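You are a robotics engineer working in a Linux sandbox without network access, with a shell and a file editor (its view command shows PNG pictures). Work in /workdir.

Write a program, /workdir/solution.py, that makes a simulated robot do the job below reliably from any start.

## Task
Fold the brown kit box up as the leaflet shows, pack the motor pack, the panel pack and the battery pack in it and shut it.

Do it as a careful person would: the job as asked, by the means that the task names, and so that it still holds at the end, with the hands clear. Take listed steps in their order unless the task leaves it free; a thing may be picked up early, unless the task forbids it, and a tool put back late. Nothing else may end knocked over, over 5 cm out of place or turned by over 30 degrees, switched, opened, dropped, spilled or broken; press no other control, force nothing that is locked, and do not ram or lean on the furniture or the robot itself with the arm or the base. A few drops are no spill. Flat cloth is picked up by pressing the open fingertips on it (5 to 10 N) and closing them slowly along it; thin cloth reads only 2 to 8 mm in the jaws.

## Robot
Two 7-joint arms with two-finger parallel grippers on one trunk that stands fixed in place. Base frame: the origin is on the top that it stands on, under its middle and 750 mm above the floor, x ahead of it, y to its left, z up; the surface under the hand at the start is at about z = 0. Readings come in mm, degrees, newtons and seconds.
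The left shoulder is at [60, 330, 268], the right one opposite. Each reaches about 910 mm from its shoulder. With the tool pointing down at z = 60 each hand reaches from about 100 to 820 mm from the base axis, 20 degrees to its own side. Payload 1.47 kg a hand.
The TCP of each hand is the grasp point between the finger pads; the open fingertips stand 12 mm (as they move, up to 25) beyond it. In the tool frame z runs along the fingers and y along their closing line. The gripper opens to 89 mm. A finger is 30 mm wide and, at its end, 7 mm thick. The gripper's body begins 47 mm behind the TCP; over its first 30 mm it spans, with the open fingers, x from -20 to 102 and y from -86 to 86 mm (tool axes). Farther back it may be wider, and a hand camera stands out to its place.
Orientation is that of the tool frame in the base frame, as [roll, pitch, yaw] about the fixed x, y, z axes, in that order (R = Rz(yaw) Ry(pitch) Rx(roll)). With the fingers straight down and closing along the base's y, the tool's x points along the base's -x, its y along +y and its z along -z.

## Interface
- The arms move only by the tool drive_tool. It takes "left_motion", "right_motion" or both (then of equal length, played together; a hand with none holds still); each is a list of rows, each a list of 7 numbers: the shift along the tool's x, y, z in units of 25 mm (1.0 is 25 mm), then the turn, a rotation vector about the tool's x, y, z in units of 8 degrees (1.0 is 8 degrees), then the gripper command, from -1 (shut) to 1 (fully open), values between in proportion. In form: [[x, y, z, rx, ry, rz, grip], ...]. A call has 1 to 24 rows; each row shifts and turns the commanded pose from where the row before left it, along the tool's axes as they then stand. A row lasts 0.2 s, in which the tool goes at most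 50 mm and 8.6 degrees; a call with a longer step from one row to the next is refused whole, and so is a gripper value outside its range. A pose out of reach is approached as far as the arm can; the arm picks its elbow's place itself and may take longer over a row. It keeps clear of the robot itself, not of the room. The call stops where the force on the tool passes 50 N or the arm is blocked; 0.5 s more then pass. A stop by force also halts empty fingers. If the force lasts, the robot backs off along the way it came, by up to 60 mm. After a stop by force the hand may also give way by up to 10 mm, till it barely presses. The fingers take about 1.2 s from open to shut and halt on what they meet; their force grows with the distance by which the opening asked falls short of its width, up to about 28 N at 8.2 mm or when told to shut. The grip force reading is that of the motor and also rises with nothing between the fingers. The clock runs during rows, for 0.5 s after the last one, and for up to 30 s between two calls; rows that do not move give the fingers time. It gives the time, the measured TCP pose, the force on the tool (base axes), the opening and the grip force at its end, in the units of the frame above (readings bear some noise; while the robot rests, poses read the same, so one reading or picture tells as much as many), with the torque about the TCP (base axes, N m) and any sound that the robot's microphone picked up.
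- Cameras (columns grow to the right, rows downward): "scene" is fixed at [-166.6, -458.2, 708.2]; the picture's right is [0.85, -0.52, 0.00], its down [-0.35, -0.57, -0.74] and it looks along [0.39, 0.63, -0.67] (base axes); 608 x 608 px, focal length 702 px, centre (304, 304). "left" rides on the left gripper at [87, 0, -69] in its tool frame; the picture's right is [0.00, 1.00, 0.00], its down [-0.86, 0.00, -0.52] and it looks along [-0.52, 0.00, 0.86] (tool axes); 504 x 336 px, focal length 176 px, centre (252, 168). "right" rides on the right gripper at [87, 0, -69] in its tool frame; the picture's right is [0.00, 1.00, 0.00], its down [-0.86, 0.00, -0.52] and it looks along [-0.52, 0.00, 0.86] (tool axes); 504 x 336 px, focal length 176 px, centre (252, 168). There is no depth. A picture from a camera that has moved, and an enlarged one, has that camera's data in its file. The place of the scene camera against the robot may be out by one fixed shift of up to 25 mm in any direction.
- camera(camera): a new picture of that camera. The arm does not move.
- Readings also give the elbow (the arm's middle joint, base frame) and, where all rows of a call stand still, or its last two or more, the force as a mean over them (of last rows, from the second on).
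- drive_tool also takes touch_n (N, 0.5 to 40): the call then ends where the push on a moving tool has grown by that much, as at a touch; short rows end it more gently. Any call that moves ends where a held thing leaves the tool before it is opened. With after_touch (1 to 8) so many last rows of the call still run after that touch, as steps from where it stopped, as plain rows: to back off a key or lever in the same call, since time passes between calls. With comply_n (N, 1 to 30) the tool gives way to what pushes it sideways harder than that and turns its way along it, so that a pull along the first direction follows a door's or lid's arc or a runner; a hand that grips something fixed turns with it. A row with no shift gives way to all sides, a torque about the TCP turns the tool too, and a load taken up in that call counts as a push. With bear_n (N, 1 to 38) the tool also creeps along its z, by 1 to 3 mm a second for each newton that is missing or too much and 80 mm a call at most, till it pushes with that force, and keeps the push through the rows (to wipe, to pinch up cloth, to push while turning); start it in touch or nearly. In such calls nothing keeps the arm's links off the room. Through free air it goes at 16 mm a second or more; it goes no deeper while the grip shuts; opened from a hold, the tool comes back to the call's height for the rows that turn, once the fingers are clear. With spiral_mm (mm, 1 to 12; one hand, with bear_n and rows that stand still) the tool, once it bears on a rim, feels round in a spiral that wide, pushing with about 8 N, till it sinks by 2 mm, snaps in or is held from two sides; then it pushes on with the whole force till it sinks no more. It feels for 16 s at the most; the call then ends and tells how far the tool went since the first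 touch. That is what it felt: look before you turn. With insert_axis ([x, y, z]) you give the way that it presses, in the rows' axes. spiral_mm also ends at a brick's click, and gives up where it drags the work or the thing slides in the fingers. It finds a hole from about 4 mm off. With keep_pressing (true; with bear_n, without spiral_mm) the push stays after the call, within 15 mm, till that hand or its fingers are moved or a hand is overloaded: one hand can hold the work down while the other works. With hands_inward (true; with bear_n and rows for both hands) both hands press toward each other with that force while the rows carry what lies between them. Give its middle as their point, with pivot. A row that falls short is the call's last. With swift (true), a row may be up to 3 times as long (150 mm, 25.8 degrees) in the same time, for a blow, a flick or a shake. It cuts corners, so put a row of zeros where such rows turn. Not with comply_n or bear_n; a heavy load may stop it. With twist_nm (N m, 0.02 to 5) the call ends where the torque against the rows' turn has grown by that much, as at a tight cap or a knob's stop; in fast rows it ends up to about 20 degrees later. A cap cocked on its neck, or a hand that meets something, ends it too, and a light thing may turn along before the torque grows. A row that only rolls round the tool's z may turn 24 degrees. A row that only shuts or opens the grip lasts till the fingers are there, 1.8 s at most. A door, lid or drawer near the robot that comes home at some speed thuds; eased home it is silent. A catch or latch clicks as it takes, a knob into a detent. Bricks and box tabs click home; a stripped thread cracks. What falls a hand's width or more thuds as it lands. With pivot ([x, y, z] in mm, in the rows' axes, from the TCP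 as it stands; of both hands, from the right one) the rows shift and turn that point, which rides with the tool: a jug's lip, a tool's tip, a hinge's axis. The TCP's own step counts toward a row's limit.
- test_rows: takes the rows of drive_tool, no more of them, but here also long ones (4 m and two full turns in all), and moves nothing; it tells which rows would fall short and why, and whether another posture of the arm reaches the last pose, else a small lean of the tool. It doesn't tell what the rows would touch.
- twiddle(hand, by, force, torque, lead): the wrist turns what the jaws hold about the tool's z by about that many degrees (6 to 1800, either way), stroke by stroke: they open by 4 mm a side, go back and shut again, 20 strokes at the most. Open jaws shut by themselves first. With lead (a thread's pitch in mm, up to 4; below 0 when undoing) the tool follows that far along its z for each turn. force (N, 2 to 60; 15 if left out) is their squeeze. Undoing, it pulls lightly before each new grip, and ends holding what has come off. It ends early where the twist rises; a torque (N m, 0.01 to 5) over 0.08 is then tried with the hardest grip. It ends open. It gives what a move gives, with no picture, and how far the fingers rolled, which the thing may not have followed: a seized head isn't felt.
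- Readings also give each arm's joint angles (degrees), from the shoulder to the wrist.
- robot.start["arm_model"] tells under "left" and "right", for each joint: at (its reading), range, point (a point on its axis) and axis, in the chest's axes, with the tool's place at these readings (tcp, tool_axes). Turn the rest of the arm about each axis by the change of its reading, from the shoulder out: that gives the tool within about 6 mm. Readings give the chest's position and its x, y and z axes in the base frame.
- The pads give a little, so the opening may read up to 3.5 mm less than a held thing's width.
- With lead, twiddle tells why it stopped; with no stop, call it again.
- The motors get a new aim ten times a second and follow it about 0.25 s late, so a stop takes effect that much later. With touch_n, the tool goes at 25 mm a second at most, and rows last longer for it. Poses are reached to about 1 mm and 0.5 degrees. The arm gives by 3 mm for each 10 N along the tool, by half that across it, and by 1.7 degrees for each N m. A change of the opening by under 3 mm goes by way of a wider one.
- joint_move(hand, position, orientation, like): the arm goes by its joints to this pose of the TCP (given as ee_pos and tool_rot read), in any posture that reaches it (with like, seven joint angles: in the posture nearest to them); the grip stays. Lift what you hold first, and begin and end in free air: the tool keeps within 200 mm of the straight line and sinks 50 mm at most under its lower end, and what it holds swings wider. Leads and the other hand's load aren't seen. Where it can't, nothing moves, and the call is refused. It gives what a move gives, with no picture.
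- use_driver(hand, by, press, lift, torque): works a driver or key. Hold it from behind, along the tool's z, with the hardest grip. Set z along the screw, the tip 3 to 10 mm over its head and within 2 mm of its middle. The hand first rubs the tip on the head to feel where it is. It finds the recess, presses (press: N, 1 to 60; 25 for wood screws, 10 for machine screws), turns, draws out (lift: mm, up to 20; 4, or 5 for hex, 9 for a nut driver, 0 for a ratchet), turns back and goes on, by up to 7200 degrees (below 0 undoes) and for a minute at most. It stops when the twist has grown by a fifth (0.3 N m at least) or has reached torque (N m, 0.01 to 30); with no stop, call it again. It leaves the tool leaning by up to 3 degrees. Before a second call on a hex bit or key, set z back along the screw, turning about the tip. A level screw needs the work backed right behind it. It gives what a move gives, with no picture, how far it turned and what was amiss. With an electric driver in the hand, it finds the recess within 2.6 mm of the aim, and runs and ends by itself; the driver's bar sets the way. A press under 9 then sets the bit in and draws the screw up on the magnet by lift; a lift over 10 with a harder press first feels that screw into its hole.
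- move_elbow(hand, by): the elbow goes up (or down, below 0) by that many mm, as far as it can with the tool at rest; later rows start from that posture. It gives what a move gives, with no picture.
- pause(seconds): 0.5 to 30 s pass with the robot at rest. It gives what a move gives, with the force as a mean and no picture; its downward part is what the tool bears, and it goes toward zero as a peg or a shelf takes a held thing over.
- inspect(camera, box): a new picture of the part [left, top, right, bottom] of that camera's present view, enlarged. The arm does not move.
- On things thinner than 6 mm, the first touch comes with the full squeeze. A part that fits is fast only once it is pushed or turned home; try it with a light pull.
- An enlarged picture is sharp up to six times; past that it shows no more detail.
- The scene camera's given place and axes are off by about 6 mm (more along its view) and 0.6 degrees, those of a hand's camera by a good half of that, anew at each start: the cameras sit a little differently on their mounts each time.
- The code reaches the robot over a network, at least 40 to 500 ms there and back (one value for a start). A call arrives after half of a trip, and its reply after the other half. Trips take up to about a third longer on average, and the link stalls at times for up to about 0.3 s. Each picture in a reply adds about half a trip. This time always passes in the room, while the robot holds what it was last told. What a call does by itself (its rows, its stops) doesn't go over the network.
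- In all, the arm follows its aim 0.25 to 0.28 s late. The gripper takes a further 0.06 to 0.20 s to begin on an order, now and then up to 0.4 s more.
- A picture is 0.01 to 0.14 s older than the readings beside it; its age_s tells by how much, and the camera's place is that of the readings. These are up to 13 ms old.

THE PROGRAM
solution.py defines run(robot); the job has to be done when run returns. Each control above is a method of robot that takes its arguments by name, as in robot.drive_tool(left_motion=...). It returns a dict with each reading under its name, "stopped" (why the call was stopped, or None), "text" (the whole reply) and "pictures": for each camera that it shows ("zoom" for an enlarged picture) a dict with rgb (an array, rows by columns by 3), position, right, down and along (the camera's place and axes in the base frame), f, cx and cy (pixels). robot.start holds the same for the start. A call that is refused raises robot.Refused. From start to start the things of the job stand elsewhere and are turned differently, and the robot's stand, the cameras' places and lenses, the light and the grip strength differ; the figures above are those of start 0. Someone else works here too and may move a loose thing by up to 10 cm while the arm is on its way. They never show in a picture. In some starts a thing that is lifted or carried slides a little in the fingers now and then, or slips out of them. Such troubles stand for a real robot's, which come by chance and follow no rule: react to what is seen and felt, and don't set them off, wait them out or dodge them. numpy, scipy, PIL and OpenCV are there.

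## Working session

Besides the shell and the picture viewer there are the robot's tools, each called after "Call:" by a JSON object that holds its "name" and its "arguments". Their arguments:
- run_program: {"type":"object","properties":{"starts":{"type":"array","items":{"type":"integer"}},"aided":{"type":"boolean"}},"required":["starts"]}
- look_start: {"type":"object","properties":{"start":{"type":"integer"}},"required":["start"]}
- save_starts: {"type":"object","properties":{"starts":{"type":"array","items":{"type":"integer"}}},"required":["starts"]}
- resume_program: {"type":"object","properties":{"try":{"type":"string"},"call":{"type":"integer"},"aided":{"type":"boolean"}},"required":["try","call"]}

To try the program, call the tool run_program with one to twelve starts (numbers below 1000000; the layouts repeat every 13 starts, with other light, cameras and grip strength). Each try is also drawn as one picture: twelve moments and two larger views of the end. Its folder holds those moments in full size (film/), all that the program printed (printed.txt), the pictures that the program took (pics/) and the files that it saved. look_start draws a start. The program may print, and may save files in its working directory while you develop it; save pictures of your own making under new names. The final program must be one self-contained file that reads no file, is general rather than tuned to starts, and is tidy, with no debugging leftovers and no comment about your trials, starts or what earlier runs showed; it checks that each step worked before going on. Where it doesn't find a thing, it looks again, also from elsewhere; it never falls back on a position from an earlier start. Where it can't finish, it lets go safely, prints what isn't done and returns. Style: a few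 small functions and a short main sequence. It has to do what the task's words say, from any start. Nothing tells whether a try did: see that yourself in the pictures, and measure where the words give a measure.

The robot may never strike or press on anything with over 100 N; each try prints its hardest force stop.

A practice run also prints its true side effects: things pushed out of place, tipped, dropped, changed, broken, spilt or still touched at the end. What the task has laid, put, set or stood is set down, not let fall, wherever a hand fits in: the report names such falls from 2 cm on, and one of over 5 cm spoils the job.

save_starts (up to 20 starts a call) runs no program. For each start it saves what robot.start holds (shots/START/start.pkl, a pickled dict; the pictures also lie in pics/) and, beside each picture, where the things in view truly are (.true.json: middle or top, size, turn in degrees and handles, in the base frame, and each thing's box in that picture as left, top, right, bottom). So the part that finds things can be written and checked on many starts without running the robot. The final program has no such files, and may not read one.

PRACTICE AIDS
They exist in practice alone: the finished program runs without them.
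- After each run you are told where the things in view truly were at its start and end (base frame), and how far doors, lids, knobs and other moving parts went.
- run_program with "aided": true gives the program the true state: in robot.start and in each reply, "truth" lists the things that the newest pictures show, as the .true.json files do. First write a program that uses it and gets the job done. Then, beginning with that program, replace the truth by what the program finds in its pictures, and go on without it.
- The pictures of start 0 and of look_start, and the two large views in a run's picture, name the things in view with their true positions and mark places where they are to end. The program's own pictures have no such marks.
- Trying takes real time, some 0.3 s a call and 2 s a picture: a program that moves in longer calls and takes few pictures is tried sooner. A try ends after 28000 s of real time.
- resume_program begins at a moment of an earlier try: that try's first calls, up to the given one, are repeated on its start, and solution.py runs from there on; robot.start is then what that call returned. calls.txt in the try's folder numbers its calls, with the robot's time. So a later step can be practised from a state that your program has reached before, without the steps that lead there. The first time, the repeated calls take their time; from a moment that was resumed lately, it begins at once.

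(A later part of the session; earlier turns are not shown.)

```bash
cd /workdir; for f in runs/05*/log.txt runs/06*/log.txt; do if grep -q "lid=9[0-9]" $f; then echo == $f; grep -n -B7 -A3 "lid=9[0-9]" $f | grep -v "  see" | sed 's/j\[[^]]*\]//g' | cut -c1-200 | head -12; fi; done; cat dev/kin.py dev/reach.py | head -60; nproc
```

```text
== runs/055_start3/log.txt
151-   ! 225 stopped in row 3 (left hand): the held thing left the tool; the commanded pose is now the measured one
152-153 100 470s  N[ 50.5 -40.2 115.5] e[0. 0. 0.] F[-0.5 -0.2  0.6] o42 bw=90 fw=89 iw=91 nfe=90 lid=62 lf=93 fbe=91 ffe=90 flw=94 fs=90 wt=88 box[0 2 2] 0 t0
153-   ! 227 stopped in row 3 (left hand): the held thing left the tool; the commanded pose is now the measured one
154-159 114 473s  N[ 50.3 -45.4 101.1] e[0. 0. 0.] F[-0.6 -1.4  0.9] o36 bw=90 fw=89 iw=91 nfe=90 lid=70 lf=99 fbe=91 ffe=90 flw=94 fs=90 wt=88 box[-1  6  2] 0 t0
155-163 114 474s  N[ 49.5 -48.2  93.9] e[0. 0. 0.] F[-0.9 -1.   0.7] o36 bw=90 fw=89 iw=91 nfe=90 lid=73 lf=97 fbe=91 ffe=90 flw=94 fs=90 wt=88 box[-2  7  2] 0 t0
156-167 114 475s  N[ 50.1 -51.2  86. ] e[0. 0. 0.] F[-0.  -0.4  1.1] o36 bw=90 fw=89 iw=91 nfe=90 lid=77 lf=97 fbe=91 ffe=90 flw=94 fs=90 wt=88 box[-1  7  2] 0 t0
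157-released 477s  N[ 50.6 -49.8  95.2] e[0. 0. 0.] F[0.6 1.  0.5] o56 bw=86 fw=89 iw=91 nfe=90 lid=82 lf=92 fbe=89 ffe=90 flw=94 fs=90 wt=88 box[0 4 2] -1 t0
158:home 479s  N[ 50.2 -51.8  71.5] e[0.2 0.  0.9] F[ 1.6 -0.3  3.9] o56  bw=88 fw=89 iw=91 nfe=90 lid=95 lf=85 fbe=90 ffe=90 flw=94 fs=90 wt=88 box[0 4 2] -1 t0
159:clear 482s  N[ 48.8 -50.9 170.1] e[0. 0. 0.] F[-0.6 -0.1  0.5] o56 bw=88 fw=89 iw=91 nfe=90 lid=95 lf=85 fbe=89 ffe=90 flw=94 fs=90 wt=88 box[0 4 2] -1 t0
160:later 493s  N[ 48.6 -51.1 169.9] e[-0.2 -0.2 -0.2] F[-0.3  0.   0.4] o56 bw=88 fw=89 iw=91 nfe=90 lid=95 lf=85 fbe=89 ffe=90 flw=94 fs=90 wt=88 box[0 4 2] -1 t0
161-==== shut_lid done, calls 236
== runs/057_start10/log.txt
636-   ! 497 head pan, tilt: [-9.5, 68.8]
637-143 70 848s  N[ 49.2 -27.1 136.1] e[0. 0. 0.] F[0 0 1] o51  flap=55 box[   1 -123    2] -0
638-   ! 498 head pan, tilt: [-9.5, 68.8]
639-147 85 850s  N[ 50.1 -33.5 127.2] e[ 0.1 -0.1  0.2] F[ 1 -1  2] o46  flap=68 lid=62 box[   1 -122    2] -1
640-   ! 499 head pan, tilt: [-9.5, 68.8]
641-153 100 851s  N[ 50.  -41.3 114.1] e[0. 0. 0.] F[0 0 2] o41  bw=24 flap=78 lid=75 box[   2 -123    2] -0
642-   ! 500 head pan, tilt: [-9.5, 68.8]
643:159 114 853s  N[ 50.9 -45.6 102.5] e[ 0.9 -0.3  0.8] F[ 0 -1  2] o37  bw=15 flap=82 lid=90 box[   3 -123    2] -0
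644-   ! 501 head pan, tilt: [-9.5, 68.8]
645-   ! 501 stopped in row 2 (right hand): the held thing left the tool
646-   ! 502 head pan, tilt: [-9.5, 68.8]
--
== runs/057_start6/log.txt
237-over 987s  N[ 53.6 -19.2 158.4] e[3.6 3.2 8.1] F[10 16 17] o85  F[-56.4 -79.3  73.1] e[-1.1 -1.9  2.9] F[-6 -9 12] o0   flap=45 box[ 5 -5  2] -6
238-F gone 991s  N[ 48.9 -21.2 150.9] e[-1.1  1.2  0.6] F[1 1 2] o80  bw=60 box[  0 -20   2] -8
239-   ! 552 stopped in row 7 (right hand): the held thing left the tool
240-astride 996s  N[ 50.  -22.3 142.7] e[0. 0. 0.] F[0 0 0] o54  bw=33 lid=52 nbe=92 box[ -17 -116    2] -10
241-143 70 997s  N[ 49.  -27.4 136.5] e[0. 0. 0.] F[-1 -1  1] o50  flap=56 lid=55 box[ -16 -117    2] -10
242-147 85 998s  N[ 51.4 -32.5 126.7] e[0. 0. 0.] F[0 0 1] o46  bw=30 flap=71 lid=60 box[ -14 -118    2] -11
243-153 100 1000s  N[ 50.  -42.2 115. ] e[-0.  -1.8  0.7] F[0 0 3] o44  bw=20 flap=76 lid=77 box[ -11 -121    2] -10
244:159 114 1002s  N[ 49.2 -46.2 102.7] e[-0.8 -0.9  1. ] F[-1  1  4] o41  bw=8 flap=82 lid=94 box[  -9 -125    2] -8
245:163 114 1003s  N[ 50.6 -49.3  97.3] e[ 0.6 -0.7  3.9] F[-1  3 13] o40  fbe=97 flap=89 lid=96 nbe=97 box[  -6 -129    2] -7
246-167 114 1004s  N[ 49.8 -55.1  89.3] e[-0.2 -3.7  4.4] F[-2 -1 11] o40  bw=-0 fbe=126 fwg=98 lid=107 nbe=127 nwg=97 box[  -6 -129    2] -7
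247-released 1006s  N[ 48.8 -49.8  95.8] e[-1.2 -0.4 -0.3] F[0 0 2] o57  bw=4 fbe=94 flap=84 lid=85 nbe=93 box[ -12 -141    2] -8
248-   ! 561 stopped in row 6 (right hand): the force on the tool passed its limit at 55 N (the readings are from after the stop)
== runs/057_start7/log.txt
249-astride 813s  N[ 49.9 -21.7 144.2] e[0. 0. 0.] F[0 0 1] o56  bw=30 fbe=94 flap=105 box[ -16 -100    2] -11
250-143 70 814s  N[ 49.4 -27.1 136. ] e[0. 0. 0.] F[-1  0  2] o51  bw=24 flap=112 lid=72 box[ -16 -104    2] -10
251-   ! 513 stopped in row 2 (right hand): the held thing left the tool
252-   ! 514 stopped in row 1 (right hand): the held thing left the tool
253-147 85 818s  N[ 50.2 -33.8 127. ] e[0. 0. 0.] F[0 0 2] o47  bw=19 flap=115 lid=79 box[ -15 -108    2] -10
254-   ! 516 stopped in row 3 (right hand): the held thing left the tool
255-153 100 821s  N[ 49.8 -40.7 115. ] e[-0.2 -0.4  0.7] F[-1  0  2] o42  bw=13 flap=121 lid=88 box[ -16 -111    2] -10
256:159 114 822s  N[ 50.4 -44.3 102.7] e[0.4 1.1 1. ] F[0 2 6] o38  flap=133 lid=93 nbe=93 box[ -15 -115    2] -10
257-163 114 823s  N[ 51.2 -47.8  97.8] e[1.2 0.9 4.4] F[-2  6 13] o38  flap=120 box[ -13 -120    2] -10
258-167 114 824s  N[ 52.2 -49.2  96.1] e[ 2.2  2.2 11.2] F[-5 14 38] o41  fbe=100 flap=115 nbe=99 box[ -13 -123    1] -10
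259-released 826s  N[ 49.5 -48.9  96. ] e[-0.5  0.6 -0.1] F[0 1 2] o56  bw=5 fbe=94 flap=85 lid=84 nbe=92 box[ -22 -136    2] -11
260-   ! 522 stopped in row 6 (right hand): the force on the tool passed its limit at 58 N (the readings are from after the stop)
== runs/059_start0/log.txt
207-F gone 810s  N[ 51.8  76.8 116. ] e[ 0.  -0.1  0.3] F[0 1 0] o80  F[  45.4 -124.3   98.9] e[0. 0. 0.] F[0 1 0] o0   box[0 0 2] 0
208-braced 813s  N[52.5 53.  74.3] e[ 0.5  0.2 -0.1] F[0 0 2] o69   bw=91 lid=67 box[ 0 -1  2] 0
209-flap in 816s  N[52.8 54.1 75. ] e[0.8 1.3 0.6] F[-1  5  4] o70  F[ 45.2 -69.1  98.5] e[-1.  -1.1 -1.2] F[ 1 -5  0] o0   bw=86 flap=109 lid=72 box[ 1 -1  2] -1
210-163 817s  N[53.4 52.  72.9] e[1.3 1.6 0.6] F[0 3 2] o69 F[ 45.1 -70.8  83.7] e[-1.1 -0.3 -1. ] F[ 0 -4  1] o0  fbe=89 flap=112 lid=78 box[1 1 2] -1
211-169 818s  N[53.5 48.7 71.6] e[1.3 0.6 1.7] F[-1  4  7] o70 F[ 44.8 -74.5  79. ] e[-1.4 -0.5 -1.7] F[ 0 -5 -2] o0  flap=102 lid=81 box[1 1 2] -1
212-   ! 450 stopped in row 4 (left hand): the held thing left the tool
213-F off 821s  N[53.4 47.7 71.3] e[ 0.3 -0.3  0.7] F[ 2 -1  1] o69 F[  47.  -120.9  110. ] e[0. 0. 0.] F[ 0 -1  0] o0  flap=92 box[ 1 -1  2] -3
214:home 822s  N[53.1 43.6 64.6] e[ 0.8 -0.6  0.5] F[ 1 -1  3] o69   flap=85 lid=95 box[ 1 -1  2] -3
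215-reset 831s  N[101.4 288.1 342.1] e[0. 0. 0.] F[0 0 0] o89   box[1 0 2] -2
216-==== shut_lid done, calls 460
217:state 835s   bw=88 fbe=89 ffe=90 fs=90 fwg=93 flap=84 fw=89 iw=93 lid=95 nbe=89 nfe=90 ns=90 nwg=92 wt=86 box[0 0 2] 0
== runs/059_start11/log.txt
223-F gone 852s  N[ 51.7  77.1 116.4] e[0.  0.  0.2] F[0 0 0] o79  F[  46.6 -125.   100.8] e[0. 0. 0.] F[ 0  0 -1] o0   flap=62 box[1 0 2] 0
224-braced 854s  N[52.2 52.4 74.6] e[0. 0. 0.] F[0 0 2] o68   bw=91 lid=67 box[ 1 -2  2] -1
225-flap in 856s  N[52.5 53.7 75.5] e[0.3 1.3 0.9] F[-1  5  3] o70  F[ 46.1 -68.5  97.1] e[-0.1 -0.5 -2.6] F[ 0 -5  0] o0   bw=85 flap=112 lid=71 box[ 0 -1  2] -1
226-163 858s  N[52.9 50.8 73.2] e[0.8 0.4 0.9] F[-1  3  3] o69 F[ 45.8 -71.2  82.6] e[-0.4 -0.7 -2.1] F[ 0 -5  1] o0  fbe=89 lid=77 box[1 0 2] -2
227-169 859s  N[53.2 48.1 72.7] e[ 1.  -0.   2.8] F[0 3 9] o70 F[ 45.1 -74.8  78.2] e[-1.1 -0.8 -2.5] F[ 0 -5 -1] o0  flap=104 box[1 0 2] -2
228-   ! 481 stopped in row 3 (left hand): the held thing left the tool
229-F off 862s  N[53.4 48.4 71.2] e[0.4 0.3 0.1] F[0 1 1] o68 F[  46.1 -121.4  110.2] e[0. 0. 0.] F[0 0 0] o0  flap=92 lid=83 box[ 1 -1  2] -2
230:home 863s  N[52.8 44.2 65.3] e[0.5 0.  1.2] F[-1  0  4] o68   flap=84 lid=95 box[ 1 -2  2] -3
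231-==== shut_lid done, calls 490
232:state 875s   bw=88 fbe=89 ffe=90 fs=90 fwg=95 flap=84 fw=89 iw=92 lid=95 nbe=90 nfe=90 ns=90 nwg=92 wt=87 box[0 0 2] 0
== runs/061_start30/log.txt
291-braced 954s  N[51.8 53.3 73.5] e[0. 0. 0.] F[0 1 1] o66   bw=90 lid=69 box[ 2 -1  2] 0
292-flap in 956s  N[51.7 54.6 73.8] e[-0.1  1.3  0.3] F[2 8 1] o68  F[ 45.7 -72.   99.5] e[-0.5 -2.6 -0.2] F[-1 -7  1] o0   bw=87 flap=98 lid=72 box[ 2 -1  2] 0
293-   ! 601 stopped in row 3 (left hand): the held thing left the tool
294-163 958s  N[52.2 52.6 72.2] e[ 0.1  2.2 -0.1] F[2 6 2] o69 F[ 45.8 -73.3  83.4] e[-0.4 -0.9 -1.3] F[-2 -5  0] o0  flap=102 lid=76 box[3 2 2] 0
295-168 960s  N[52.4 49.1 71.8] e[0.2 0.6 1.5] F[0 5 5] o69 F[ 45.3 -76.8  78.3] e[-0.8 -0.9 -2.4] F[ 0 -3 -1] o0  bw=90 flap=97 box[3 1 2] 0
296-F off 961s  N[52.4 48.3 71.1] e[ 0.2 -0.2  0.8] F[0 1 3] o68 F[  46.7 -122.6  109.5] e[0. 0. 0.] F[0 0 0] o0  box[3 1 2] 0
297-   ! 605 stopped in row 2 (left hand): the held thing left the tool
298:home 964s  N[53.  44.6 65.9] e[0. 0. 0.] F[-1 -1  1] o68   flap=87 lid=93 box[2 0 2] -1
300-==== shut_lid done, calls 613
301:state 975s   bw=87 fbe=90 ffe=90 fs=91 fwg=92 flap=87 fw=89 iw=96 lid=93 nbe=89 nfe=90 ns=89 nwg=92 wt=83 box[1 1 2] -0
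== runs/061_start34/log.txt
291-F off 939s  N[53.2 47.7 71.7] e[ 1.  -0.8  1.4] F[0 0 3] o69 F[  46.8 -121.6  109.7] e[0. 0. 0.] F[-1 -1  0] o0  bw=90 flap=66 lid=69 box[ -1 -16   2] -8
292-home 940s  N[52.3 43.1 68.5] e[ 0.  -2.   2.8] F[-2 -1  7] o70   flap=51 lid=83 box[ -2 -16   2] -8
294-AGAIN shut_lid
295-state 951s   bw=50 fbe=90 ffe=90 fs=90 fwg=93 flap=58 fw=90 iw=97 lid=41 nbe=90 nfe=90 ns=89 nwg=92 wt=82 box[ 0 -4  2] 0
296-bring [-1.6 20.1  0. ] -10.390249476070409
298:pinched 965s  N[97.1 27.7 35.9] e[ 0.8  2.7 -2.5] F[-1 -1  3] o3   bw=4 lid=91 box[ 0 -1  2] 0
299-carried 968s  N[98.6 25.7 38.2] e[0. 0. 0.] F[0 0 0] o3   fwg=90 box[ 2 -4  3] -0 t1
301-bring [ -3.  -41.6   0. ] -1.490124097600443
import numpy as np, pickle
from scipy.spatial.transform import Rotation as Rot
S=pickle.load(open('/workdir/shots/0/start.pkl','rb'))
def rv(a,t):
    K=np.array([[0,-a[2],a[1]],[a[2],0,-a[0]],[-a[1],a[0],0]]); return np.eye(3)+np.sin(t)*K+(1-np.cos(t))*K@K
class Arm:
    def __init__(s,h):
        m=S['arm_model'][h]; s.at=np.radians(m['at']); s.rng=np.radians(m['range']); o=np.array([0,0,268.])
        s.pt=np.array(m['point'])+o; s.ax=np.array(m['axis']); s.ax/=np.linalg.norm(s.ax,axis=1)[:,None]; s.tcp=np.array(m['tcp'])+o; s.R0=np.array(m['tool_axes']).T
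    def fk(s,q):
        R=np.eye(3); t=np.zeros(3); P=[];Ax=[]
        for i in range(7):
            P.append(R@s.pt[i]+t); Ax.append(R@s.ax[i])
            r=rv(s.ax[i],q[i]-s.at[i]); t=t+R@(s.pt[i]-r@s.pt[i]); R=R@r
        return R@s.tcp+t,R@s.R0,np.array(P),np.array(Ax)
    def ik(s,p,R,q0,it=80):
        q=np.array(q0,float)
        for k in range(it):
            x,Q,P,Ax=s.fk(q); e=np.r_[(p-x)/300,Rot.from_matrix(R@Q.T).as_rotvec()]
            if np.linalg.norm(e)<1e-3: return q
            J=np.r_[np.cross(Ax,x-P).T/300,Ax.T]
            d=J.T@np.linalg.solve(J@J.T+1e-3*np.eye(6),e); d*=min(1,0.4/np.abs(d).max())
            q=np.clip(q+d,s.rng[:,0],s.rng[:,1])
        return None
def can(rig,hand,poses):
    side=rig.side[hand]
    r=rig.robot.test_rows(**{side+'_motion':rig.rows(side,[rig.frame.out(p) for p in poses])})
    return r['text']
def scan(rig,hand,cam,z,y,x0=240,op=0,lean=(0,0)):
    ax=tool(cam,*lean); g=rig.goal(hand)
    xs=np.arange(x0,x0-330,-15)
    t=can(rig,hand,[(vec(x0,y,150),ax,op),(vec(x0,y,z),ax,op)]+[(vec(x,y,z),ax,op) for x in xs])
    m=re.search(r'row (\d+): ([^;]*); short by ([\d.]+)',t)
    if not m: return 'ok' if 'short' not in t else t[:200]
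    k=int(m.group(1)); why=m.group(2).replace('the arm would meet ','').replace("the robot's ",'').replace('the ','')[:14]
    return f"{xs[k-3]+float(m.group(3)):.0f}:{why}" if k>2 else f"r{k}:{why}"
def run(robot):
    rig=Rig(robot)
    rig.move(N=[(vec(300,500,300),tool(X),0)],F=[(vec(280,-50,250),tool(Y),0)])
    log(can(rig,'F',[(vec(x,100,30),tool(Y),0) for x in (240,150,100,50)]))
    for name,cam in (('+y',Y),('+x',X),('-y',-Y),('-x',-X)):
        rig.swing('F',(vec(280,-50,250),tool(cam),0),[50,-25,0,135,0,70,{'+y':-40,'+x':50,'-y':140,'-x':-130}[name]])
        for z in (30,110):
            log('F',name,z,' | '.join(f"{y} {scan(rig,'F',cam,z,y)}" for y in (-150,-100,-50,0,50,100,150,200,260)))
    rig.move(F=[(vec(300,-300,300),tool(X),0),(vec(300,-500,300),tool(X),0)])
    for name,cam in (('+y',Y),('+x',X),('-y',-Y),('-x',-X)):
        rig.swing('N',(vec(280,50,250),tool(cam),0),[50,-25,0,135,0,70,{'+y':140,'+x':-110,'-y':-20,'-x':70}[name]])
        st(rig,name,'N',1)
        for z in (30,110):
            log('N',name,z,' | '.join(f"{y} {scan(rig,'N',cam,z,y)}" for y in (0,25,50,75,100,125,150,175,200)))
2
```

```bash
cd /workdir; cat dev/lg.sh dev/sum.sh; sed 's/j\[[^]]*\]//g' runs/061_start32/log.txt | cut -c1-200 | head -60
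```

```text
#!/bin/bash
# lg.sh run [from-regex] [to-regex] [width]
cd /workdir; d=$(ls -d runs/$1*|head -1); echo "## $d"; grep -v '^keys' $d/log.txt | sed 's/ e\[[^]]*\]//g; s/  */ /g' | sed -n "/${2:-.}/,/${3:-zzzz}/p" | cut -c1-${4:-230}
#!/bin/bash
cd /workdir; for d in $(ls -d runs/$1*| sort -V); do echo "## $d $(grep '====' $d/log.txt | tail -1)"; grep -B1 -A1 -E 'FAILED|TROUBLE|AGAIN' $d/log.txt | grep -v '^--' | grep -v '^   !' | sed 's/ e\[[^]]*\]//g; s/  */ /g' | cut -c1-${2:-240} | head -${3:-8}; grep -q Traceback $d/printed.txt && tail -4 $d/printed.txt; grep -A1 'shut_lid done' $d/log.txt | tail -1; done; date
  see find_blank True err[   4.9 -111.1] 176.5 moved [108.5  71.4] 
reset 17s  F[ 22.   -2.4 231.3] e[0. 0. 0.] F[0 0 0] o89   box[ -5 111   2] -177
  see look_round True err[   0.6 -111.4] 176.1 BIGERR moved [-5.3 -0.3] 
bring [-6.9 74.   0. ] 8.93668653765613
  see look True err[  -0.9 -110.9] 176.1 BIGERR moved [-1.4  0.5] 
hold 27s  F[ 41.5 -44.8  29.8] e[0.9 1.8 3.4] F[0 1 8] o0   box[  1 112   2] -176
dragged 31s  F[32.1 43.1 29.8] e[0.2 1.7 3.4] F[ 1 -5 11] o0  box[-13 177   2] -172
  see look_round True err[   2.2 -112.4] 175.3 BIGERR moved [-5.1 64.4] 
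bring [0.2 9.1 0. ] 5.748471352771077
  see look True err[   7.2 -110.4] 175.3 BIGERR moved [5.2 2. ] 
  see look_round True err[   4.3 -117.6] 175.9 BIGERR moved [-0.  -1.2] 
==== survey done, calls 48
state 66s   box[ -4 118   2] -176
bring [-3.1 14.3  0. ] 5.112877959832701
  see look True err[   3.7 -116. ] 176.2 BIGERR moved [0.1 1.6] 
hold 75s  F[ 34.9 -46.   30. ] e[0.1 1.6 3.5] F[ 0 -2  8] o0   box[ -4 117   2] -176
dragged 77s  F[ 31.4 -27.1  29.8] e[0.9 1.1 3.3] F[ 1 -3 11] o0  box[ -8 131   2] -176
  see look_round True err[   4.8 -118. ] 176.1 BIGERR moved [-3.3 12.7] 
bring [ 0.2 -0.   0. ] 4.873399166734345
  see look True err[  -4.2 -117.9] -175.1 BIGERR moved [9.1 0.8] 
TROUBLE far_side the box has been moved
at 91s  N[-76.5 -32.5  90.3] e[0. 0. 0.] F[ 1 -1  0] o0  F[ 125.1 -155.9  203.2] e[-0.3  0.   0. ] F[1 0 0] o45   box[  4 118   2] 175
reset 109s  N[185.2 171.6 342.1] e[0. 0. 0.] F[0 0 0] o89   box[  4 118   2] 175
  see look_round True err[   2.8 -119.3] 177.2 BIGERR moved [-9.1 -0.7] fs=30/0 ffe=60/0 fbe=8/0
AGAIN far_side
state 113s   box[ -3 119   2] -177
bring [0.1 1.3 0. ] 3.800767593316124
  see look True err[  -5.6 -117.4] -173.9 BIGERR moved [9.9 2.5] 
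TROUBLE far_side the box has been moved
at 125s  N[-79.7 -31.5  88.7] e[0. 0. 0.] F[ 1 -1  0] o0  F[ 118.5 -158.8  202.8] e[-0.5 -0.1 -0.2] F[0 0 0] o45   box[  6 117   2] 174
reset 143s  N[188.  167.1 342.2] e[0. 0. 0.] F[0 0 1] o89   box[  6 117   2] 174
  see look_round True err[   3.2 -118.8] 177.5 BIGERR moved [-9.1 -0.5] fs=36/0 ffe=54/0 fbe=5/0
AGAIN far_side
state 147s   box[ -3 119   2] -177
bring [-0.9  0.7  0. ] 3.535247659602703
  see look True err[  -5.3 -118.2] -174.1 BIGERR moved [8.9 1.1] 
TROUBLE far_side the box has been moved
at 158s  N[-79.5 -30.4  89.9] e[0. 0. 0.] F[0 1 0] o0  F[ 118.6 -156.7  203.7] e[-0.3  0.2 -0.1] F[0 0 0] o45   box[  5 118   2] 174
reset 177s  N[187.5 168.9 342. ] e[0. 0. 0.] F[0 0 0] o89   box[  5 118   2] 174
  see look_round True err[   5.4 -118.4] 177.5 BIGERR moved [-6.7  0.3] fs=46/0 ffe=50/0 fbe=1/0
AGAIN far_side
state 181s   box[ -5 118   2] -177
bring [-3.1  0.3  0. ] 3.507074426498235
  see look True err[  -5.3 -118.9] -174.1 BIGERR moved [ 6.9 -0. ] 
TROUBLE far_side the box has been moved
at 192s  N[-79.8 -31.   90. ] e[0. 0. 0.] F[ 0 -1  0] o0  F[ 120.5 -155.3  202.2] e[-0.6  0.2 -0.6] F[0 0 0] o44   box[  5 119   2] 174
reset 210s  N[187.3 169.4 341.8] e[0. 0. 0.] F[0 0 0] o88   box[  5 119   2] 174
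  see look_round True err[   4.6 -119.1] 177.4 BIGERR moved [-7.9  0.5] fs=44/0 ffe=53/0 fbe=-0/0
AGAIN far_side
state 215s   box[ -5 119   2] -177
FAILED far_side did not work
at 215s  N[167.9 196.  341.9] e[0.  0.  0.1] F[ 0 -1  0] o88  F[ 25.5 -76.4 230.1] e[0. 0. 0.] F[0 0 0] o89   box[ -5 119   2] -177
```

```bash
cd /workdir; sed -n '/==== back_ears/,$p' runs/061_start36/log.txt | cut -c1-230 | head -110 | grep -v "^table\|^lean\|^first\|^released\|^  high\|^  off\|^folded\|^left"
```

```text
==== back_ears done, calls 249
state 465s   fbe=94 ffe=90 fs=90 fw=89 iw=92 nbe=93 nfe=90 ns=90 wt=87 box[0 0 2] -0
bring [-0.1  4.8  0. ] 0.338316021994558
  pack motor pack [ -31.7 -129.1    8. ] (-3, np.float64(28.0)) err[-0.8 -1.1  0. ] 4 tilt 0
in the way motor pack
  pack motor pack [ -34.4 -123.4    8. ] (4, np.float64(28.0)) err[-3.5  4.6  0. ] -3 tilt 0
  pack motor pack [ -31.7 -126.8    8. ] (0, np.float64(28.0)) err[-0.8  1.2  0. ] 1 tilt 0
  pack motor pack [ -32. -127.    8.] (1, np.float64(28.0)) err[-1.2  1.   0. ] 0 tilt 0
motor pack lean 0
gripped 482s  F[ -32.5 -128.5   45.9] e[0. 0. 0.] F[0 0 0] o39 j[ 34 -19  42 168  27  29  50]  box[0 0 2] -0
  see look True err[0.4 0.3] -0.3 moved [0.3 0.1] 
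over 493s  F[  42.6 -404.5   50.7] e[0. 0. 0.] F[-1  1  0] o39 j[  38 -102  -81  181  -81  102   38]  box[0 0 2] -0
   ! 269 left hand out of reach, approached as far as the arm can: row 1 (row 1: joint 2, 4 at its end (1 is at the shoulder); short by 7.0 mm and 0.0 degrees)
TROUBLE clear_the_way a pose was out of reach
at 494s  N[104.1 274.9 340.8] e[ 0.1 -0.3 -0.4] F[0 0 0] o89 j[ 50 -58 -26 136 -22 100  32] F[  43.5 -404.1   40.1] e[0. 0. 0.] F[ 1  0 -1] o39 j[  38 -114  -91  181  -90  114   39]  box[0 0 2] -0
reset 507s  F[ -0.4  13.5 230.9] e[0. 0. 0.] F[1 0 1] o89 j[ 69 -22   1 144  10  42 -26]  box[0 0 2] -0
  see look_round True err[0.2 0.1] -0.4 moved [-0.2 -0.2] 
AGAIN clear_the_way
state 507s   fbe=94 ffe=90 fs=90 fw=89 iw=92 nbe=93 nfe=90 ns=90 wt=87 box[0 0 2] -0
bring [-0.2  4.9  0. ] 0.3718598544693066
  pack motor pack None None 
  pack panel pack [ -23.3 -207.1    8. ] (12, np.float64(18.0)) err[ 0.3 -2.1  0. ] -2 tilt 0
  pack battery pack [ -14.  -289.6    8. ] (0, np.float64(19.0)) err[ 2.1 -6.6 -0.5] -2 tilt 0
  see look_round True err[0.1 0.2] -0.4 moved [-0.1  0.1] 
==== clear_the_way done, calls 282
state 507s   fbe=94 ffe=90 fs=90 fw=89 iw=92 nbe=93 nfe=90 ns=90 wt=87 box[0 0 2] -0
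bring [-19.6 -73.1   0. ] 0.3542585244321401
  see look True err[0.5 1.5] -0.4 moved [0.3 1.4] 
pinched 524s  N[97.1 25.2 39.6] e[0. 0. 0.] F[ 0 -1  1] o3 j[106  -4 -60 157  -9  26 -35]  box[ 1 -2  2] -0
carried 527s  N[97.4 23.3 44.4] e[ 0.3 -1.9  4.8] F[ 1  1 10] o3 j[121  10 -60 146  20  30 -47]  box[ 0 -4 12] -0 t3
  see look_round True err[0.  0.3] 0.3 moved [ 0.  -4.7] 
bring [-0.1  4.7  0. ] -0.3221033680551102
  see look True err[0.2 0.8] 0.3 moved [0.1 0.5] 
hold 560s  N[ 62.8 185.5  28.1] e[ 7.9 -4.4  8.7] F[ 7  0 22] o0 j[ 71 -17 -35 171 -11  28  48]  lid=3 box[ 0 -1  9] 0 t4
  see look_round True err[-0.2  0.3] 0.3 moved [ 0.6 -0.6] nwg=94/95
==== near_wing done, calls 326
state 595s   fbe=94 ffe=90 fs=92 fw=89 iw=92 nbe=92 nfe=90 ns=90 nwg=95 wt=87 box[0 0 9] 0 t3
bring [-0.8  4.7  0. ] -0.2599533386077155
  see look True err[-1.   0.1] 0.5 moved [-0.8 -0.1] 
hold 612s  F[-56.7 185.5  27.7] e[-6.4  4.9 11.3] F[-5 -2 21] o0 j[ 89  23  -4 125  -6  32 -90]  lid=3 box[1 0 9] 0 t4
  see look_round True err[-0. -0.] 0.1 moved [1.  0.8] fwg=95/96
==== far_wing done, calls 353
state 648s   fbe=94 ffe=90 fs=91 fwg=96 fw=89 iw=92 nbe=92 nfe=90 ns=90 nwg=95 wt=87 box[0 0 9] 0 t3
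bring [-1.  4.  0.] -0.12975564515323867
  see look True err[0.4 0.4] -0.0 moved [0.4 0.4] 
hold 664s  F[ 40.6 131.7  26.8] e[ 2.2  1.1 10.5] F[ 0 -7 21] o0 j[ 67  16   4 137   4  18  66]  lid=3 box[1 2 9] -0 t4
  see look_round True err[-0.3 -0.1] 0.4 moved [-0.8  0.5] flap=66/67
==== fold_flap done, calls 376
state 691s   fbe=93 ffe=90 fs=91 fwg=96 flap=67 fw=89 iw=92 nbe=92 nfe=90 ns=90 nwg=95 wt=87 box[0 0 9] 0 t3
bring [-0.7  3.1  0. ] -0.4273526196149646
  see look True err[-0.5  0.8] 0.4 moved [-0.2  0.9] 
hold 709s  F[-39.6 -24.6  35. ] e[-0.8  3.5  6.7] F[-3 -1 16] o0 j[ 58 -11  24 169  19  16  63]  box[1 0 9] 0
  see look True err[-1.1  0.4] 0.4 moved [-0.6  0.6] 
pinched 718s  N[ 59.5 252.3  37.8] e[0. 0. 0.] F[0 1 0] o2 j[ 59 -28 -42 174 -22  41  40]  flap=92 box[1 0 9] 0
lifted 721s  N[ 59.2 139.4 199.2] e[0. 0. 0.] F[1 1 1] o2  flap=32 lid=38 box[1 0 9] 0
let go 726s  N[ 60.3 241.2 155.8] e[0. 0. 0.] F[ 0 -1  0] o80  bw=7 flap=67 lid=18 box[ 2 -1  9] -1
behind 728s  N[ 53.  223.8  50.1] e[0. 0. 0.] F[1 0 1] o80 j[ 64 -28 -39 172 -16  44  43]  lid=10 box[ 2 -1  9] -1
upright 735s  N[ 50.9  33.2 164.2] e[-0.2  0.   0.3] F[1 2 0] o80 F[-37.9 -25.3  34.9] e[0.3 3.4 6.6] F[ 0 -1 15] o0  lid=66 box[ 2 -1  9] -2
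held 738s  N[ 52.1  29.2 163.3] e[0. 0. 0.] F[0 2 0] o80  box[ 2 -1  9] -2
  see look_round True err[ 1.5 -0.7] -0.1 moved [ 2.6 -2.2] bw=14/13 lid=18/27
AGAIN back_wall
state 752s   bw=13 fbe=93 ffe=90 fs=91 fwg=96 flap=67 fw=89 iw=92 lid=27 nbe=92 nfe=90 ns=90 nwg=95 wt=87 box[-1  1  9] -0 t6
bring [-2.6  3.7  0. ] -1.8915831935983363
  see look True err[ 2.3 -0.1] -0.3 moved [0.8 0.6] 
hold 767s  F[-39.3 -27.   34.8] e[1.3 2.9 5.5] F[ 1  0 14] o0 j[ 54 -12  28 170  22  16  62]  box[-1  1  9] -0
behind 771s  N[ 54.8 224.8  46.8] e[0. 0. 0.] F[1 0 1] o80 j[ 66 -25 -40 170 -16  42  41]  lid=18 box[-1  1  9] -0
upright 778s  N[ 51.8  33.1 163.8] e[0. 0. 0.] F[1 1 0] o80 F[-39.2 -27.1  34.9] e[1.4 2.8 5.6] F[ 0 -1 14] o0  lid=75 box[-1  0  9] -0
held 781s  N[ 50.9  29.6 164.5] e[0. 0. 0.] F[0 0 0] o80  box[-1  0  9] -0
  see look_round True err[ 0.9 -0.5] -0.2 moved [ 0.6 -0.4] bw=6/6 lid=28/34
AGAIN back_wall
state 795s   bw=6 fbe=93 ffe=90 fs=91 fwg=96 flap=67 fw=89 iw=92 lid=34 nbe=92 nfe=90 ns=90 nwg=95 wt=87 box[-1  1  9] -0 t6
bring [-4.   3.4  0. ] -1.7820195117730577
  see look True err[ 1.2 -0.4] -0.4 moved [0.3 0.1] 
hold 809s  F[-39.8 -26.4  35. ] e[1.5 2.3 4.2] F[ 2 -1 13] o0 j[ 51 -12  30 169  24  17  61]  box[-1  1  9] -0
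  see look True err[ 1.6 -0.6] -0.3 moved [0.4 0.8] 
pinched 818s  N[ 63.2 253.8  37.9] e[3.1 1.2 0.1] F[1 3 1] o0 j[ 64 -26 -48 171 -23  41  39]  flap=121 lid=10 box[-1  0  9] -1
TROUBLE back_wall the jaws missed the card
at 818s  N[ 63.2 253.8  37.9] e[3.1 1.2 0.1] F[1 3 1] o0 j[ 64 -26 -48 171 -23  41  39] F[-40.3 -27.7  35. ] e[1.3 1.9 4.2] F[-1 -2 14] o0 j[ 51 -12  30 169  24  17  61]  box[-1  0  9] -1
  see look_round True err[0.3 0.1] 0.5 moved [ 0.9 -4.2] bw=-4/-2 lid=25/25
AGAIN back_wall
state 836s   fbe=93 ffe=90 fs=91 fwg=96 flap=71 fw=89 iw=92 lid=25 nbe=92 nfe=90 ns=90 nwg=95 wt=87 box[ 0  0 10] 0 t3
bring [-5.7  6.6  0. ] -3.4660605933054285
  see look True err[0.3 1.9] 0.4 moved [0.1 1.8] 
hold 852s  F[-38.9 -25.6  34.8] e[1.4 3.1 4. ] F[-2 -2 16] o0 j[ 47 -12  36 169  26  17  61]  box[1 0 9] 0
```

```bash
cd /workdir; dev/lg.sh 061_start28 "==== front_wall" "==== roll_wall" 210 | sed 's/j\[[^]]*\]//g' | head -70
```

```text
## runs/061_start28
==== front_wall done, calls 183
state 269s fbe=-10 ffe=75 fs=70 fw=41 iw=26 nbe=-10 nfe=80 ns=69 wt=5 box[ 1 -2 2] 0
bring [2.3 3.8 0. ] 0.42391555478658915
 see look True err[-0.4 1.7] -0.4 moved [ 0.2 -0.4] 
pinched 280s N[94.9 36.4 38.5] F[ 0 -1 -1] o3  ffe=86 fs=90 fw=37 box[-2 -1 2] -1
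before 281s F[ -37.7 -179.1 80.6] F[0 0 0] o0 box[-2 -1 2] -1
up 284s F[-43.1 -77.4 89.6] F[ 1 -3 2] o20 ffe=90 fw=91 iw=32 nfe=96 wt=8 box[-3 2 2] -2
astride 286s F[-79. -74.3 62.1] F[ 2 -4 4] o88 iw=39 box[-3 2 2] -2
side in 287s F[-73.3 -73.4 67.4] F[-5 -5 4] o69 iw=53 nfe=90 ns=90 wt=15 box[-1 2 2] -1
press 289s F[-71.3 -67. 66.9] F[ -7 -13 17] o67 ffe=95 iw=50 nfe=96 wt=41 box[0 3 2] -2
 see look True err[1.8 8.2] -0.5 BIGERR moved [ 3.5 15.4] fw=82/90 wt=54/40 iw=44/49 fs=94/90 ns=89/90 ffe=90/90 nfe=90/90
TROUBLE roll_wall the box has been moved
at 294s N[ 52.2 -67.8 148. ] F[0 0 1] o55  F[-70. -80.8 67.4] F[-3 -1 12] o66  ffe=90 nfe=90 box[-2 -8 2] 0
 see look_round True err[ 1.1 -0.9] 0.4 moved [3.5 4.7] fw=43/52 wt=53/21 iw=92/28 fs=77/75 ns=70/70 ffe=89/76 nfe=87/80
AGAIN roll_wall
state 310s fbe=-10 ffe=76 fs=75 fw=52 iw=28 nbe=-9 nfe=80 ns=70 wt=21 box[-1 1 2] -0
bring [ -5.3 -15.7 0. ] -0.43224703307768664
 see look True err[ 0. -0.4] 0.4 moved [-1. 0.5] 
pinched 323s N[98.5 25.1 38.6] F[0 1 0] o3  ffe=87 fs=90 box[2 0 2] -0
carried 325s N[98.1 24.4 38.6] F[0 0 0] o3  box[1 0 2] 0
 see look_round True err[ 1.1 -1.7] 0.1 moved [ 2.1 -1.9] 
bring [-2.1 1.9 0. ] -0.07930039752938
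 see look True err[-0.2 0.6] -0.1 moved [-1.3 2.4] 
pinched 345s N[96.2 34.3 37.6] F[0 0 0] o3  fw=49 box[ 0 -1 2] 0
before 347s F[ -37. -177.9 80.3] F[ 0 0 -1] o0 box[ 0 -1 2] 0
up 349s F[-45.3 -77.8 90.6] F[ 2 -1 1] o20 fw=86 iw=30 nfe=93 wt=25 box[-1 0 2] -1
astride 351s F[-80.1 -75. 61.9] F[-1 -1 4] o89 ffe=90 iw=36 nfe=98 box[-1 -1 2] 0
side in 353s F[-72. -73.4 68.1] F[-1 -1 2] o66 fw=88 iw=42 nfe=90 ns=90 wt=31 box[ 0 -1 2] 0
press 355s F[-70.1 -67.7 66.6] F[-2 -8 14] o66 iw=45 wt=46 box[0 0 2] -1
 see look True err[ 0.2 -2.1] -0.3 moved [0.9 1.3] fw=94/90 wt=43/46 iw=45/44 fs=93/90 ns=90/90 ffe=88/90 nfe=89/90
 ! 238 stopped in row 9 (right hand): the held thing left the tool
roll 365s N[ 55.8 -56.9 43.9] F[0 2 2] o38 F[-71.2 -65.6 65.3] F[-1 0 2] o63 iw=59 wt=82 box[0 1 2] -1
deep 369s N[ 55.1 -67.6 32.7] F[3 2 2] o18 F[-71.9 -65.8 68.2] F[-2 -1 1] o63 iw=93 wt=76 box[-1 -3 2] -1
squeezed 370s N[ 55.6 -69. 33.9] F[ 1 -1 -1] o9 F[-71.4 -65.3 68.7] F[-1 0 2] o63 iw=109 wt=71 box[-2 -1 3] 0
loose 372s N[ 53.7 -67.1 33.6] F[0 0 0] o12 F[-71.4 -65. 68.2] F[0 0 0] o63 iw=107 box[0 0 2] 0
 ! 244 heard: click, click
lean 374s F[-69. -62.3 60.4] F[ 0 -10 28] o69  iw=92 wt=87 box[0 0 2] 0
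 ! 248 stopped in row 1 (right hand): the held thing left the tool
 see look_round True err[-0.7 1.5] 0.3 moved [-0. 2.5] fw=89/89 wt=87/88 iw=92/92 fs=90/89 ns=91/90 ffe=90/90 nfe=90/90
==== roll_wall done, calls 256
```

```bash
cd /workdir; grep -n -B8 -A3 "TROUBLE carry" runs/061_start34/log.txt | cut -c1-220 | head -30; for s in 26 27 29 30 33 34 35 36; do echo $s $(sed -n '/==== front_wall/,/==== roll_wall/p' runs/061_start$s/log.txt | grep -c "^squeezed") $(sed -n '/==== front_wall/,/==== roll_wall/p' runs/061_start$s/log.txt | grep "^squeezed" | sed 's/.* N\[[^]]*\] e\[[^]]*\] F\[[^]]*\] \(o[0-9]*\).*/\1/' | tr '\n' ' '); done
```

```text
262-F off 837s  N[51.9 49.1 70. ] e[-0.3  0.6 -0.3] F[0 1 4] o70 F[  48.  -118.8  109.5] e[0. 0. 0.] F[1 0 0] o0  bw=91 flap=66 box[ -3 -17   2] -6
263-home 838s  N[52.4 44.5 66.3] e[ 0.1 -0.6  0.6] F[-1 -1  4] o70 j[ 89 -20 -46 165  -7  29  51]  lid=73 box[ -3 -17   2] -6
264-  see look_round True err[-0.5  6.2] -0.1 BIGERR moved [ -4.1 -12.4] bw=32/45 lid=51/33 flap=44/66
265-AGAIN shut_lid
266-state 848s   bw=45 fbe=91 ffe=90 fs=90 fwg=93 flap=66 fw=89 iw=96 lid=33 nbe=91 nfe=90 ns=89 nwg=92 wt=82 box[ 1 -6  2] -0
267-bring [ 3.3 12.3  0. ] -6.938196953679181
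268-  see look True err[0.9 1.9] 0.0 moved [ 1.5 -4.2] 
269-   ! 533 stopped in row 3 (right hand): the force on the tool passed its limit at 50 N (the readings are from after the stop)
270:TROUBLE carry stopped in row 3 (right hand): the force on the tool passed its limit at 50 N (the readings are from after the stop); the commanded pose is now the measured one
271-at 860s  N[93.7 27.4 45.7] e[0. 0. 0.] F[ 1 -1  1] o19 j[145 -22 -97 148 -38  36 -17] F[ 123.9 -244.8  240.5] e[0. 0. 0.] F[0 0 0] o89 j[ 24 -50   1 154   0  76  24]  box[ 5 -3  2] 0
272-  see look_round True err[ 0.3 -1.7] 0.0 moved [ 7.6 -4.7] 
273-bring [-5.7 21.2  0. ] -7.012809772104049
--
295-state 951s   bw=50 fbe=90 ffe=90 fs=90 fwg=93 flap=58 fw=90 iw=97 lid=41 nbe=90 nfe=90 ns=89 nwg=92 wt=82 box[ 0 -4  2] 0
296-bring [-1.6 20.1  0. ] -10.390249476070409
297-  see look True err[0.5 1. ] 0.1 moved [ 0.2 -3.1] 
298-pinched 965s  N[97.1 27.7 35.9] e[ 0.8  2.7 -2.5] F[-1 -1  3] o3 j[ 152  -28 -103  145  -49   39  -12]  bw=4 lid=91 box[ 0 -1  2] 0
299-carried 968s  N[98.6 25.7 38.2] e[0. 0. 0.] F[0 0 0] o3 j[137 -25 -94 152 -46  35  -7]  fwg=90 box[ 2 -4  3] -0 t1
300-  see look_round True err[ 0.9 45.5] 1.5 BIGERR moved [ 4.  41.5] 
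301-bring [ -3.  -41.6   0. ] -1.490124097600443
302-  see look True err[0.5 2.5] -0.3 moved [ -0.5 -43.1] 
303:TROUBLE carry the box has been moved
304-at 988s  N[ 96.3  66.  106.3] e[0. 0. 0.] F[ 0 -1  0] o40 j[109 -41 -66 154 -47  56 -11] F[  86.1 -270.8  244.9] e[ 0.2  0.4 -0.2] F[-1  0  0] o89 j[ 22 -50   2 153   2  76  24]  bw=16 lid=47 box[ 0 -2  2] -0
305-  see look_round True err[ 1.7 46.4] 0.6 BIGERR moved [ 1.9 43.9] 
306-bring [ -3.7 -42.4   0. ] -0.5752198020624348
307-  see look True err[1.4 2.5] 0.0 moved [ -0.3 -43.8] 
308:TROUBLE carry the box has been moved
309-at 1012s  N[ 98.2  66.9 110.6] e[0. 0. 0.] F[0 0 0] o40 j[107 -39 -64 154 -44  55 -12] F[  88.1 -269.1  240.5] e[0.4 0.5 0. ] F[0 0 0] o89 j[ 23 -49   2 154   2  75  24]  box[-1 -3  2] 0
310-  see look_round True err[ 1.7 45.4] 0.1 BIGERR moved [ 0.5 42.8] 
311-bring [ -3.7 -41.4   0. ] -0.14871990824642012
26 1 o10
27 7 o11 o9 o9 o9 o9 o9 o9
29 3 o14 o9 o9
30 4 o10 o9 o9 o9
33 4 o20 o19 o18 o11
34 4 o10 o9 o9 o9
35 1 o9
36 1 o9
```

```bash
cd /workdir; for s in 27 30 33; do dev/lg.sh 061_start$s "^press" "==== roll_wall" 170 | sed 's/j\[[^]]*\]//g' | head -24; done
```

```text
## runs/061_start27
press 271s F[-70.8 -67. 67.4] F[ -3 -12 16] o68 ffe=92 iw=73 nfe=93 wt=18 box[0 4 2] -2
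 see look True err[0.6 1.3] 0.4 moved [1.7 8.8] fw=89/91 wt=30/17 iw=62/73 fs=93/90 ns=90/90 ffe=94/91 nfe=90/91
roll 280s N[ 58.6 -55.3 43.9] F[2 0 3] o39 F[-70.8 -72.7 68.2] F[-2 -1 13] o65 iw=117 nfe=90 wt=22 box[-1 -1 2] -0
 ! 188 stopped in row 1 (right hand): the held thing left the tool
deep 286s N[ 54.9 -66.7 31.6] F[ 3 0 -2] o22 F[-71.5 -72.3 71.9] F[-1 0 1] o64 ffe=90 fs=87 iw=127 wt=35 box[-1 -4 3] -0 t1
squeezed 287s N[ 55.8 -67.3 33.7] F[ 2 -2 -2] o11 F[-71. -72.1 72.2] F[-1 2 1] o64 wt=52 box[-1 0 6] 1 t1
loose 289s N[ 55.2 -67.8 33.2] F[ 0 -2 2] o14 F[-71. -73. 71.3] F[0 0 0] o63 wt=48 box[-1 -2 2] 1 t1
lean 292s F[-68.9 -69.4 62.5] F[ 0 -8 28] o68  iw=108 wt=69 box[-1 -1 2] 1
 ! 197 stopped in row 1 (right hand): the held thing left the tool
squeezed 296s N[ 55.8 -67.9 35.3] F[ 0 -1 -1] o9 F[-71.1 -72.2 70.5] F[1 0 0] o63 iw=117 wt=63 box[0 1 4] 1
loose 298s N[ 55.2 -67.5 34.1] F[ 1 -1 1] o12 F[-70.9 -72.2 70.4] F[0 0 0] o63 wt=56 box[0 0 2] -0
lean 301s F[-69.1 -69.5 62.2] F[ 2 -10 27] o68  iw=108 wt=69 box[-1 0 2] -0
 ! 205 stopped in row 1 (right hand): the held thing left the tool
squeezed 305s N[ 55.2 -68.2 34.7] F[1 0 0] o9 F[-70.5 -72.3 71.9] F[-1 0 1] o63 iw=116 wt=64 box[0 0 3] 1
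loose 306s N[ 55.7 -67. 34.5] F[-1 0 3] o12 F[-70.3 -72.3 71.7] F[0 0 0] o63 iw=118 wt=57 box[0 0 2] 1
lean 309s F[-68.5 -70.2 62.3] F[ 2 -10 27] o68  iw=108 wt=69 box[0 0 2] 1
 ! 212 stopped in row 1 (right hand): the held thing left the tool
squeezed 313s N[ 55.1 -67.8 34.6] F[2 0 0] o9 F[-71. -71.8 70.4] F[-2 0 0] o63 iw=114 wt=65 box[1 1 2] 1
loose 314s N[ 55.5 -67.9 33.9] F[0 0 1] o12 F[-70.7 -71.9 70.2] F[0 0 0] o63 wt=62 box[0 0 2] -0
lean 317s F[-67.9 -69.5 62. ] F[ 2 -11 28] o69  iw=108 wt=69 box[0 0 2] -0
 ! 220 stopped in row 1 (right hand): the held thing left the tool
squeezed 321s N[ 55.6 -68.1 34.1] F[0 0 1] o9 F[-70.3 -72.2 72.5] F[ 0 -1 0] o63 iw=115 nbe=-16 wt=65 box[2 1 2] -0
loose 322s N[ 55.1 -67.7 34. ] F[-1 1 3] o12 F[-70.3 -72.2 72.5] F[0 0 0] o63 wt=61 box[0 0 2] -0
## runs/061_start30
press 306s F[-72.3 -66.5 67.1] F[ -7 -13 18] o67 ffe=94 nfe=94 wt=37 box[-1 4 2] -2
 see look True err[-1.3 2.1] -0.4 moved [ 0.5 10.9] fw=87/91 wt=62/37 iw=29/52 fs=93/90 ns=90/90 ffe=90/92 nfe=90/92
 ! 205 stopped in row 9 (left hand): the held thing left the tool
roll 317s N[ 56. -56.9 43.7] F[1 2 3] o38 F[-68.8 -73.7 66.9] F[-2 1 2] o63 ffe=90 iw=77 nfe=90 wt=62 box[ 2 -1 2] 0
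deep 320s N[ 55.3 -68. 32.4] F[ 2 0 -1] o13 F[-68. -74.7 68.2] F[-2 -1 1] o63 iw=105 wt=70 box[ 3 -1 2] 0
squeezed 322s N[ 55.7 -67.4 34.7] F[ 3 -1 -2] o10 F[-67.8 -74.2 68.4] F[-3 2 1] o63 iw=110 box[3 1 4] 0 t1
loose 323s N[ 55. -67.7 33.2] F[0 1 2] o10 F[-67.2 -74.8 67.8] F[ 0 -1 0] o63 wt=67 box[4 1 2] 0
lean 327s F[-65.1 -72.1 61.2] F[ -2 -13 30] o69  box[4 1 2] -1
 ! 215 stopped in row 1 (right hand): the held thing left the tool
squeezed 331s N[ 55.7 -66.9 35. ] F[0 0 0] o9 F[-69.6 -72.7 70.2] F[ 0 0 -1] o63 box[5 2 3] -1
loose 333s N[ 55. -67.9 34.2] F[0 0 1] o11 F[-69.6 -72.7 70.2] F[-1 -1 1] o63 iw=113 wt=63 box[ 3 -1 2] 0
 ! 220 stopped in row 1 (right hand): the held thing left the tool
lean 338s F[-65.1 -70.5 61.1] F[ 3 -8 28] o70  iw=108 wt=69 box[3 0 2] 0
 ! 224 stopped in row 1 (right hand): the held thing left the tool
squeezed 342s N[ 55.2 -67.9 34.7] F[0 0 0] o9 F[-68.2 -73.3 69.9] F[0 0 0] o63 iw=111 box[3 0 3] 0
loose 343s N[ 55.7 -67.5 34.3] F[ 0 -1 2] o11 F[-68.2 -73.2 69.9] F[0 0 0] o63 wt=65 box[4 0 2] 0
lean 347s F[-65.6 -71. 61. ] F[ 1 -8 27] o69  wt=69 box[4 1 2] 0
 ! 232 stopped in row 1 (right hand): the held thing left the tool
squeezed 351s N[ 54.9 -67.2 34.4] F[0 0 0] o9 F[-69.3 -73.2 69.1] F[0 0 0] o63 box[4 1 2] 0
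loose 352s N[ 56.5 -67.2 34. ] F[ 0 -1 1] o10 F[-69.3 -73.2 69.1] F[ 0 0 -1] o63 wt=66 box[5 1 2] 0
 ! 237 heard: click, click
lean 355s F[-64.9 -70.9 59.5] F[ 4 -9 28] o69  iw=99 wt=81 box[5 2 2] 0
 ! 240 stopped in row 1 (right hand): the held thing left the tool
## runs/061_start33
press 266s F[-72.2 -65.6 67.8] F[ -4 -10 12] o66 iw=49 wt=40 box[-1 3 2] -1
 see look True err[ 1.2 -3.5] -0.4 BIGERR moved [1. 2.5] fw=95/90 wt=33/39 iw=51/48 fs=84/90 ns=90/90 ffe=92/90 nfe=90/90
 ! 188 stopped in row 9 (left hand): the held thing left the tool
roll 276s N[ 55. -55.1 42.7] F[0 1 2] o38 F[-69.9 -67.5 64.1] F[1 0 3] o64 fw=88 wt=89 box[1 1 2] -0
 ! 190 stopped in row 1 (left hand): the held thing left the tool
deep 282s N[ 54.6 -67.2 33.2] F[1 0 1] o23 F[-70.2 -67.7 67.2] F[-1 0 0] o64 iw=76 box[ 1 -5 2] -0 t1
squeezed 284s N[ 55.1 -67.6 34.1] F[ 1 -1 0] o20 F[-70.2 -66.9 67.4] F[0 1 2] o64 iw=86 wt=80 box[ 1 -4 3] -0 t1
loose 285s N[ 55.2 -67.4 34.2] F[ 2 -1 -2] o19 F[-70.1 -66.7 67.3] F[-2 1 2] o64 box[ 1 -4 3] -0 t1
squeezed 286s N[ 54.9 -67.4 34.5] F[ 3 -1 -2] o19 F[-70.3 -66.7 67.4] F[-2 2 2] o64 iw=90 box[ 1 -4 3] -0 t1
loose 288s N[ 55.1 -67.4 33.1] F[ 1 -1 -1] o18 F[-69.7 -67.3 66.8] F[-2 1 2] o64 wt=78 box[ 1 -4 2] -0 t1
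squeezed 289s N[ 54.6 -66.6 34.7] F[ 3 -1 -2] o18 F[-70.4 -66.8 67.5] F[-2 1 3] o64 iw=92 box[ 0 -3 3] 1 t1
loose 291s N[ 54.5 -66.5 33.5] F[ 1 -1 -1] o17 F[-70.2 -67.1 67.2] F[-1 -1 1] o63 box[ 0 -3 2] 1 t1
squeezed 293s N[ 54.2 -67.4 35.3] F[ 2 -1 -3] o11 F[-70.8 -65.8 68.2] F[-2 2 2] o63 iw=109 wt=70 box[0 0 4] 1 t1
loose 295s N[ 54.7 -67.5 33.3] F[0 0 0] o11 F[-69.9 -67.4 66.3] F[ 0 -1 0] o63 iw=104 wt=75 box[ 0 -1 2] 1
 ! 201 heard: click, click
lean 299s F[-67.1 -64.8 58.9] F[ 2 -9 28] o70  fw=90 iw=90 wt=89 box[0 0 2] 1
 ! 206 stopped in row 1 (left hand): the held thing left the tool
 see look_round True err[0.4 0.7] -0.2 moved [1.9 0.9] fw=88/89 wt=87/89 iw=91/90 fs=86/89 ns=91/90 ffe=90/90 nfe=90/90
==== roll_wall done, calls 214
```

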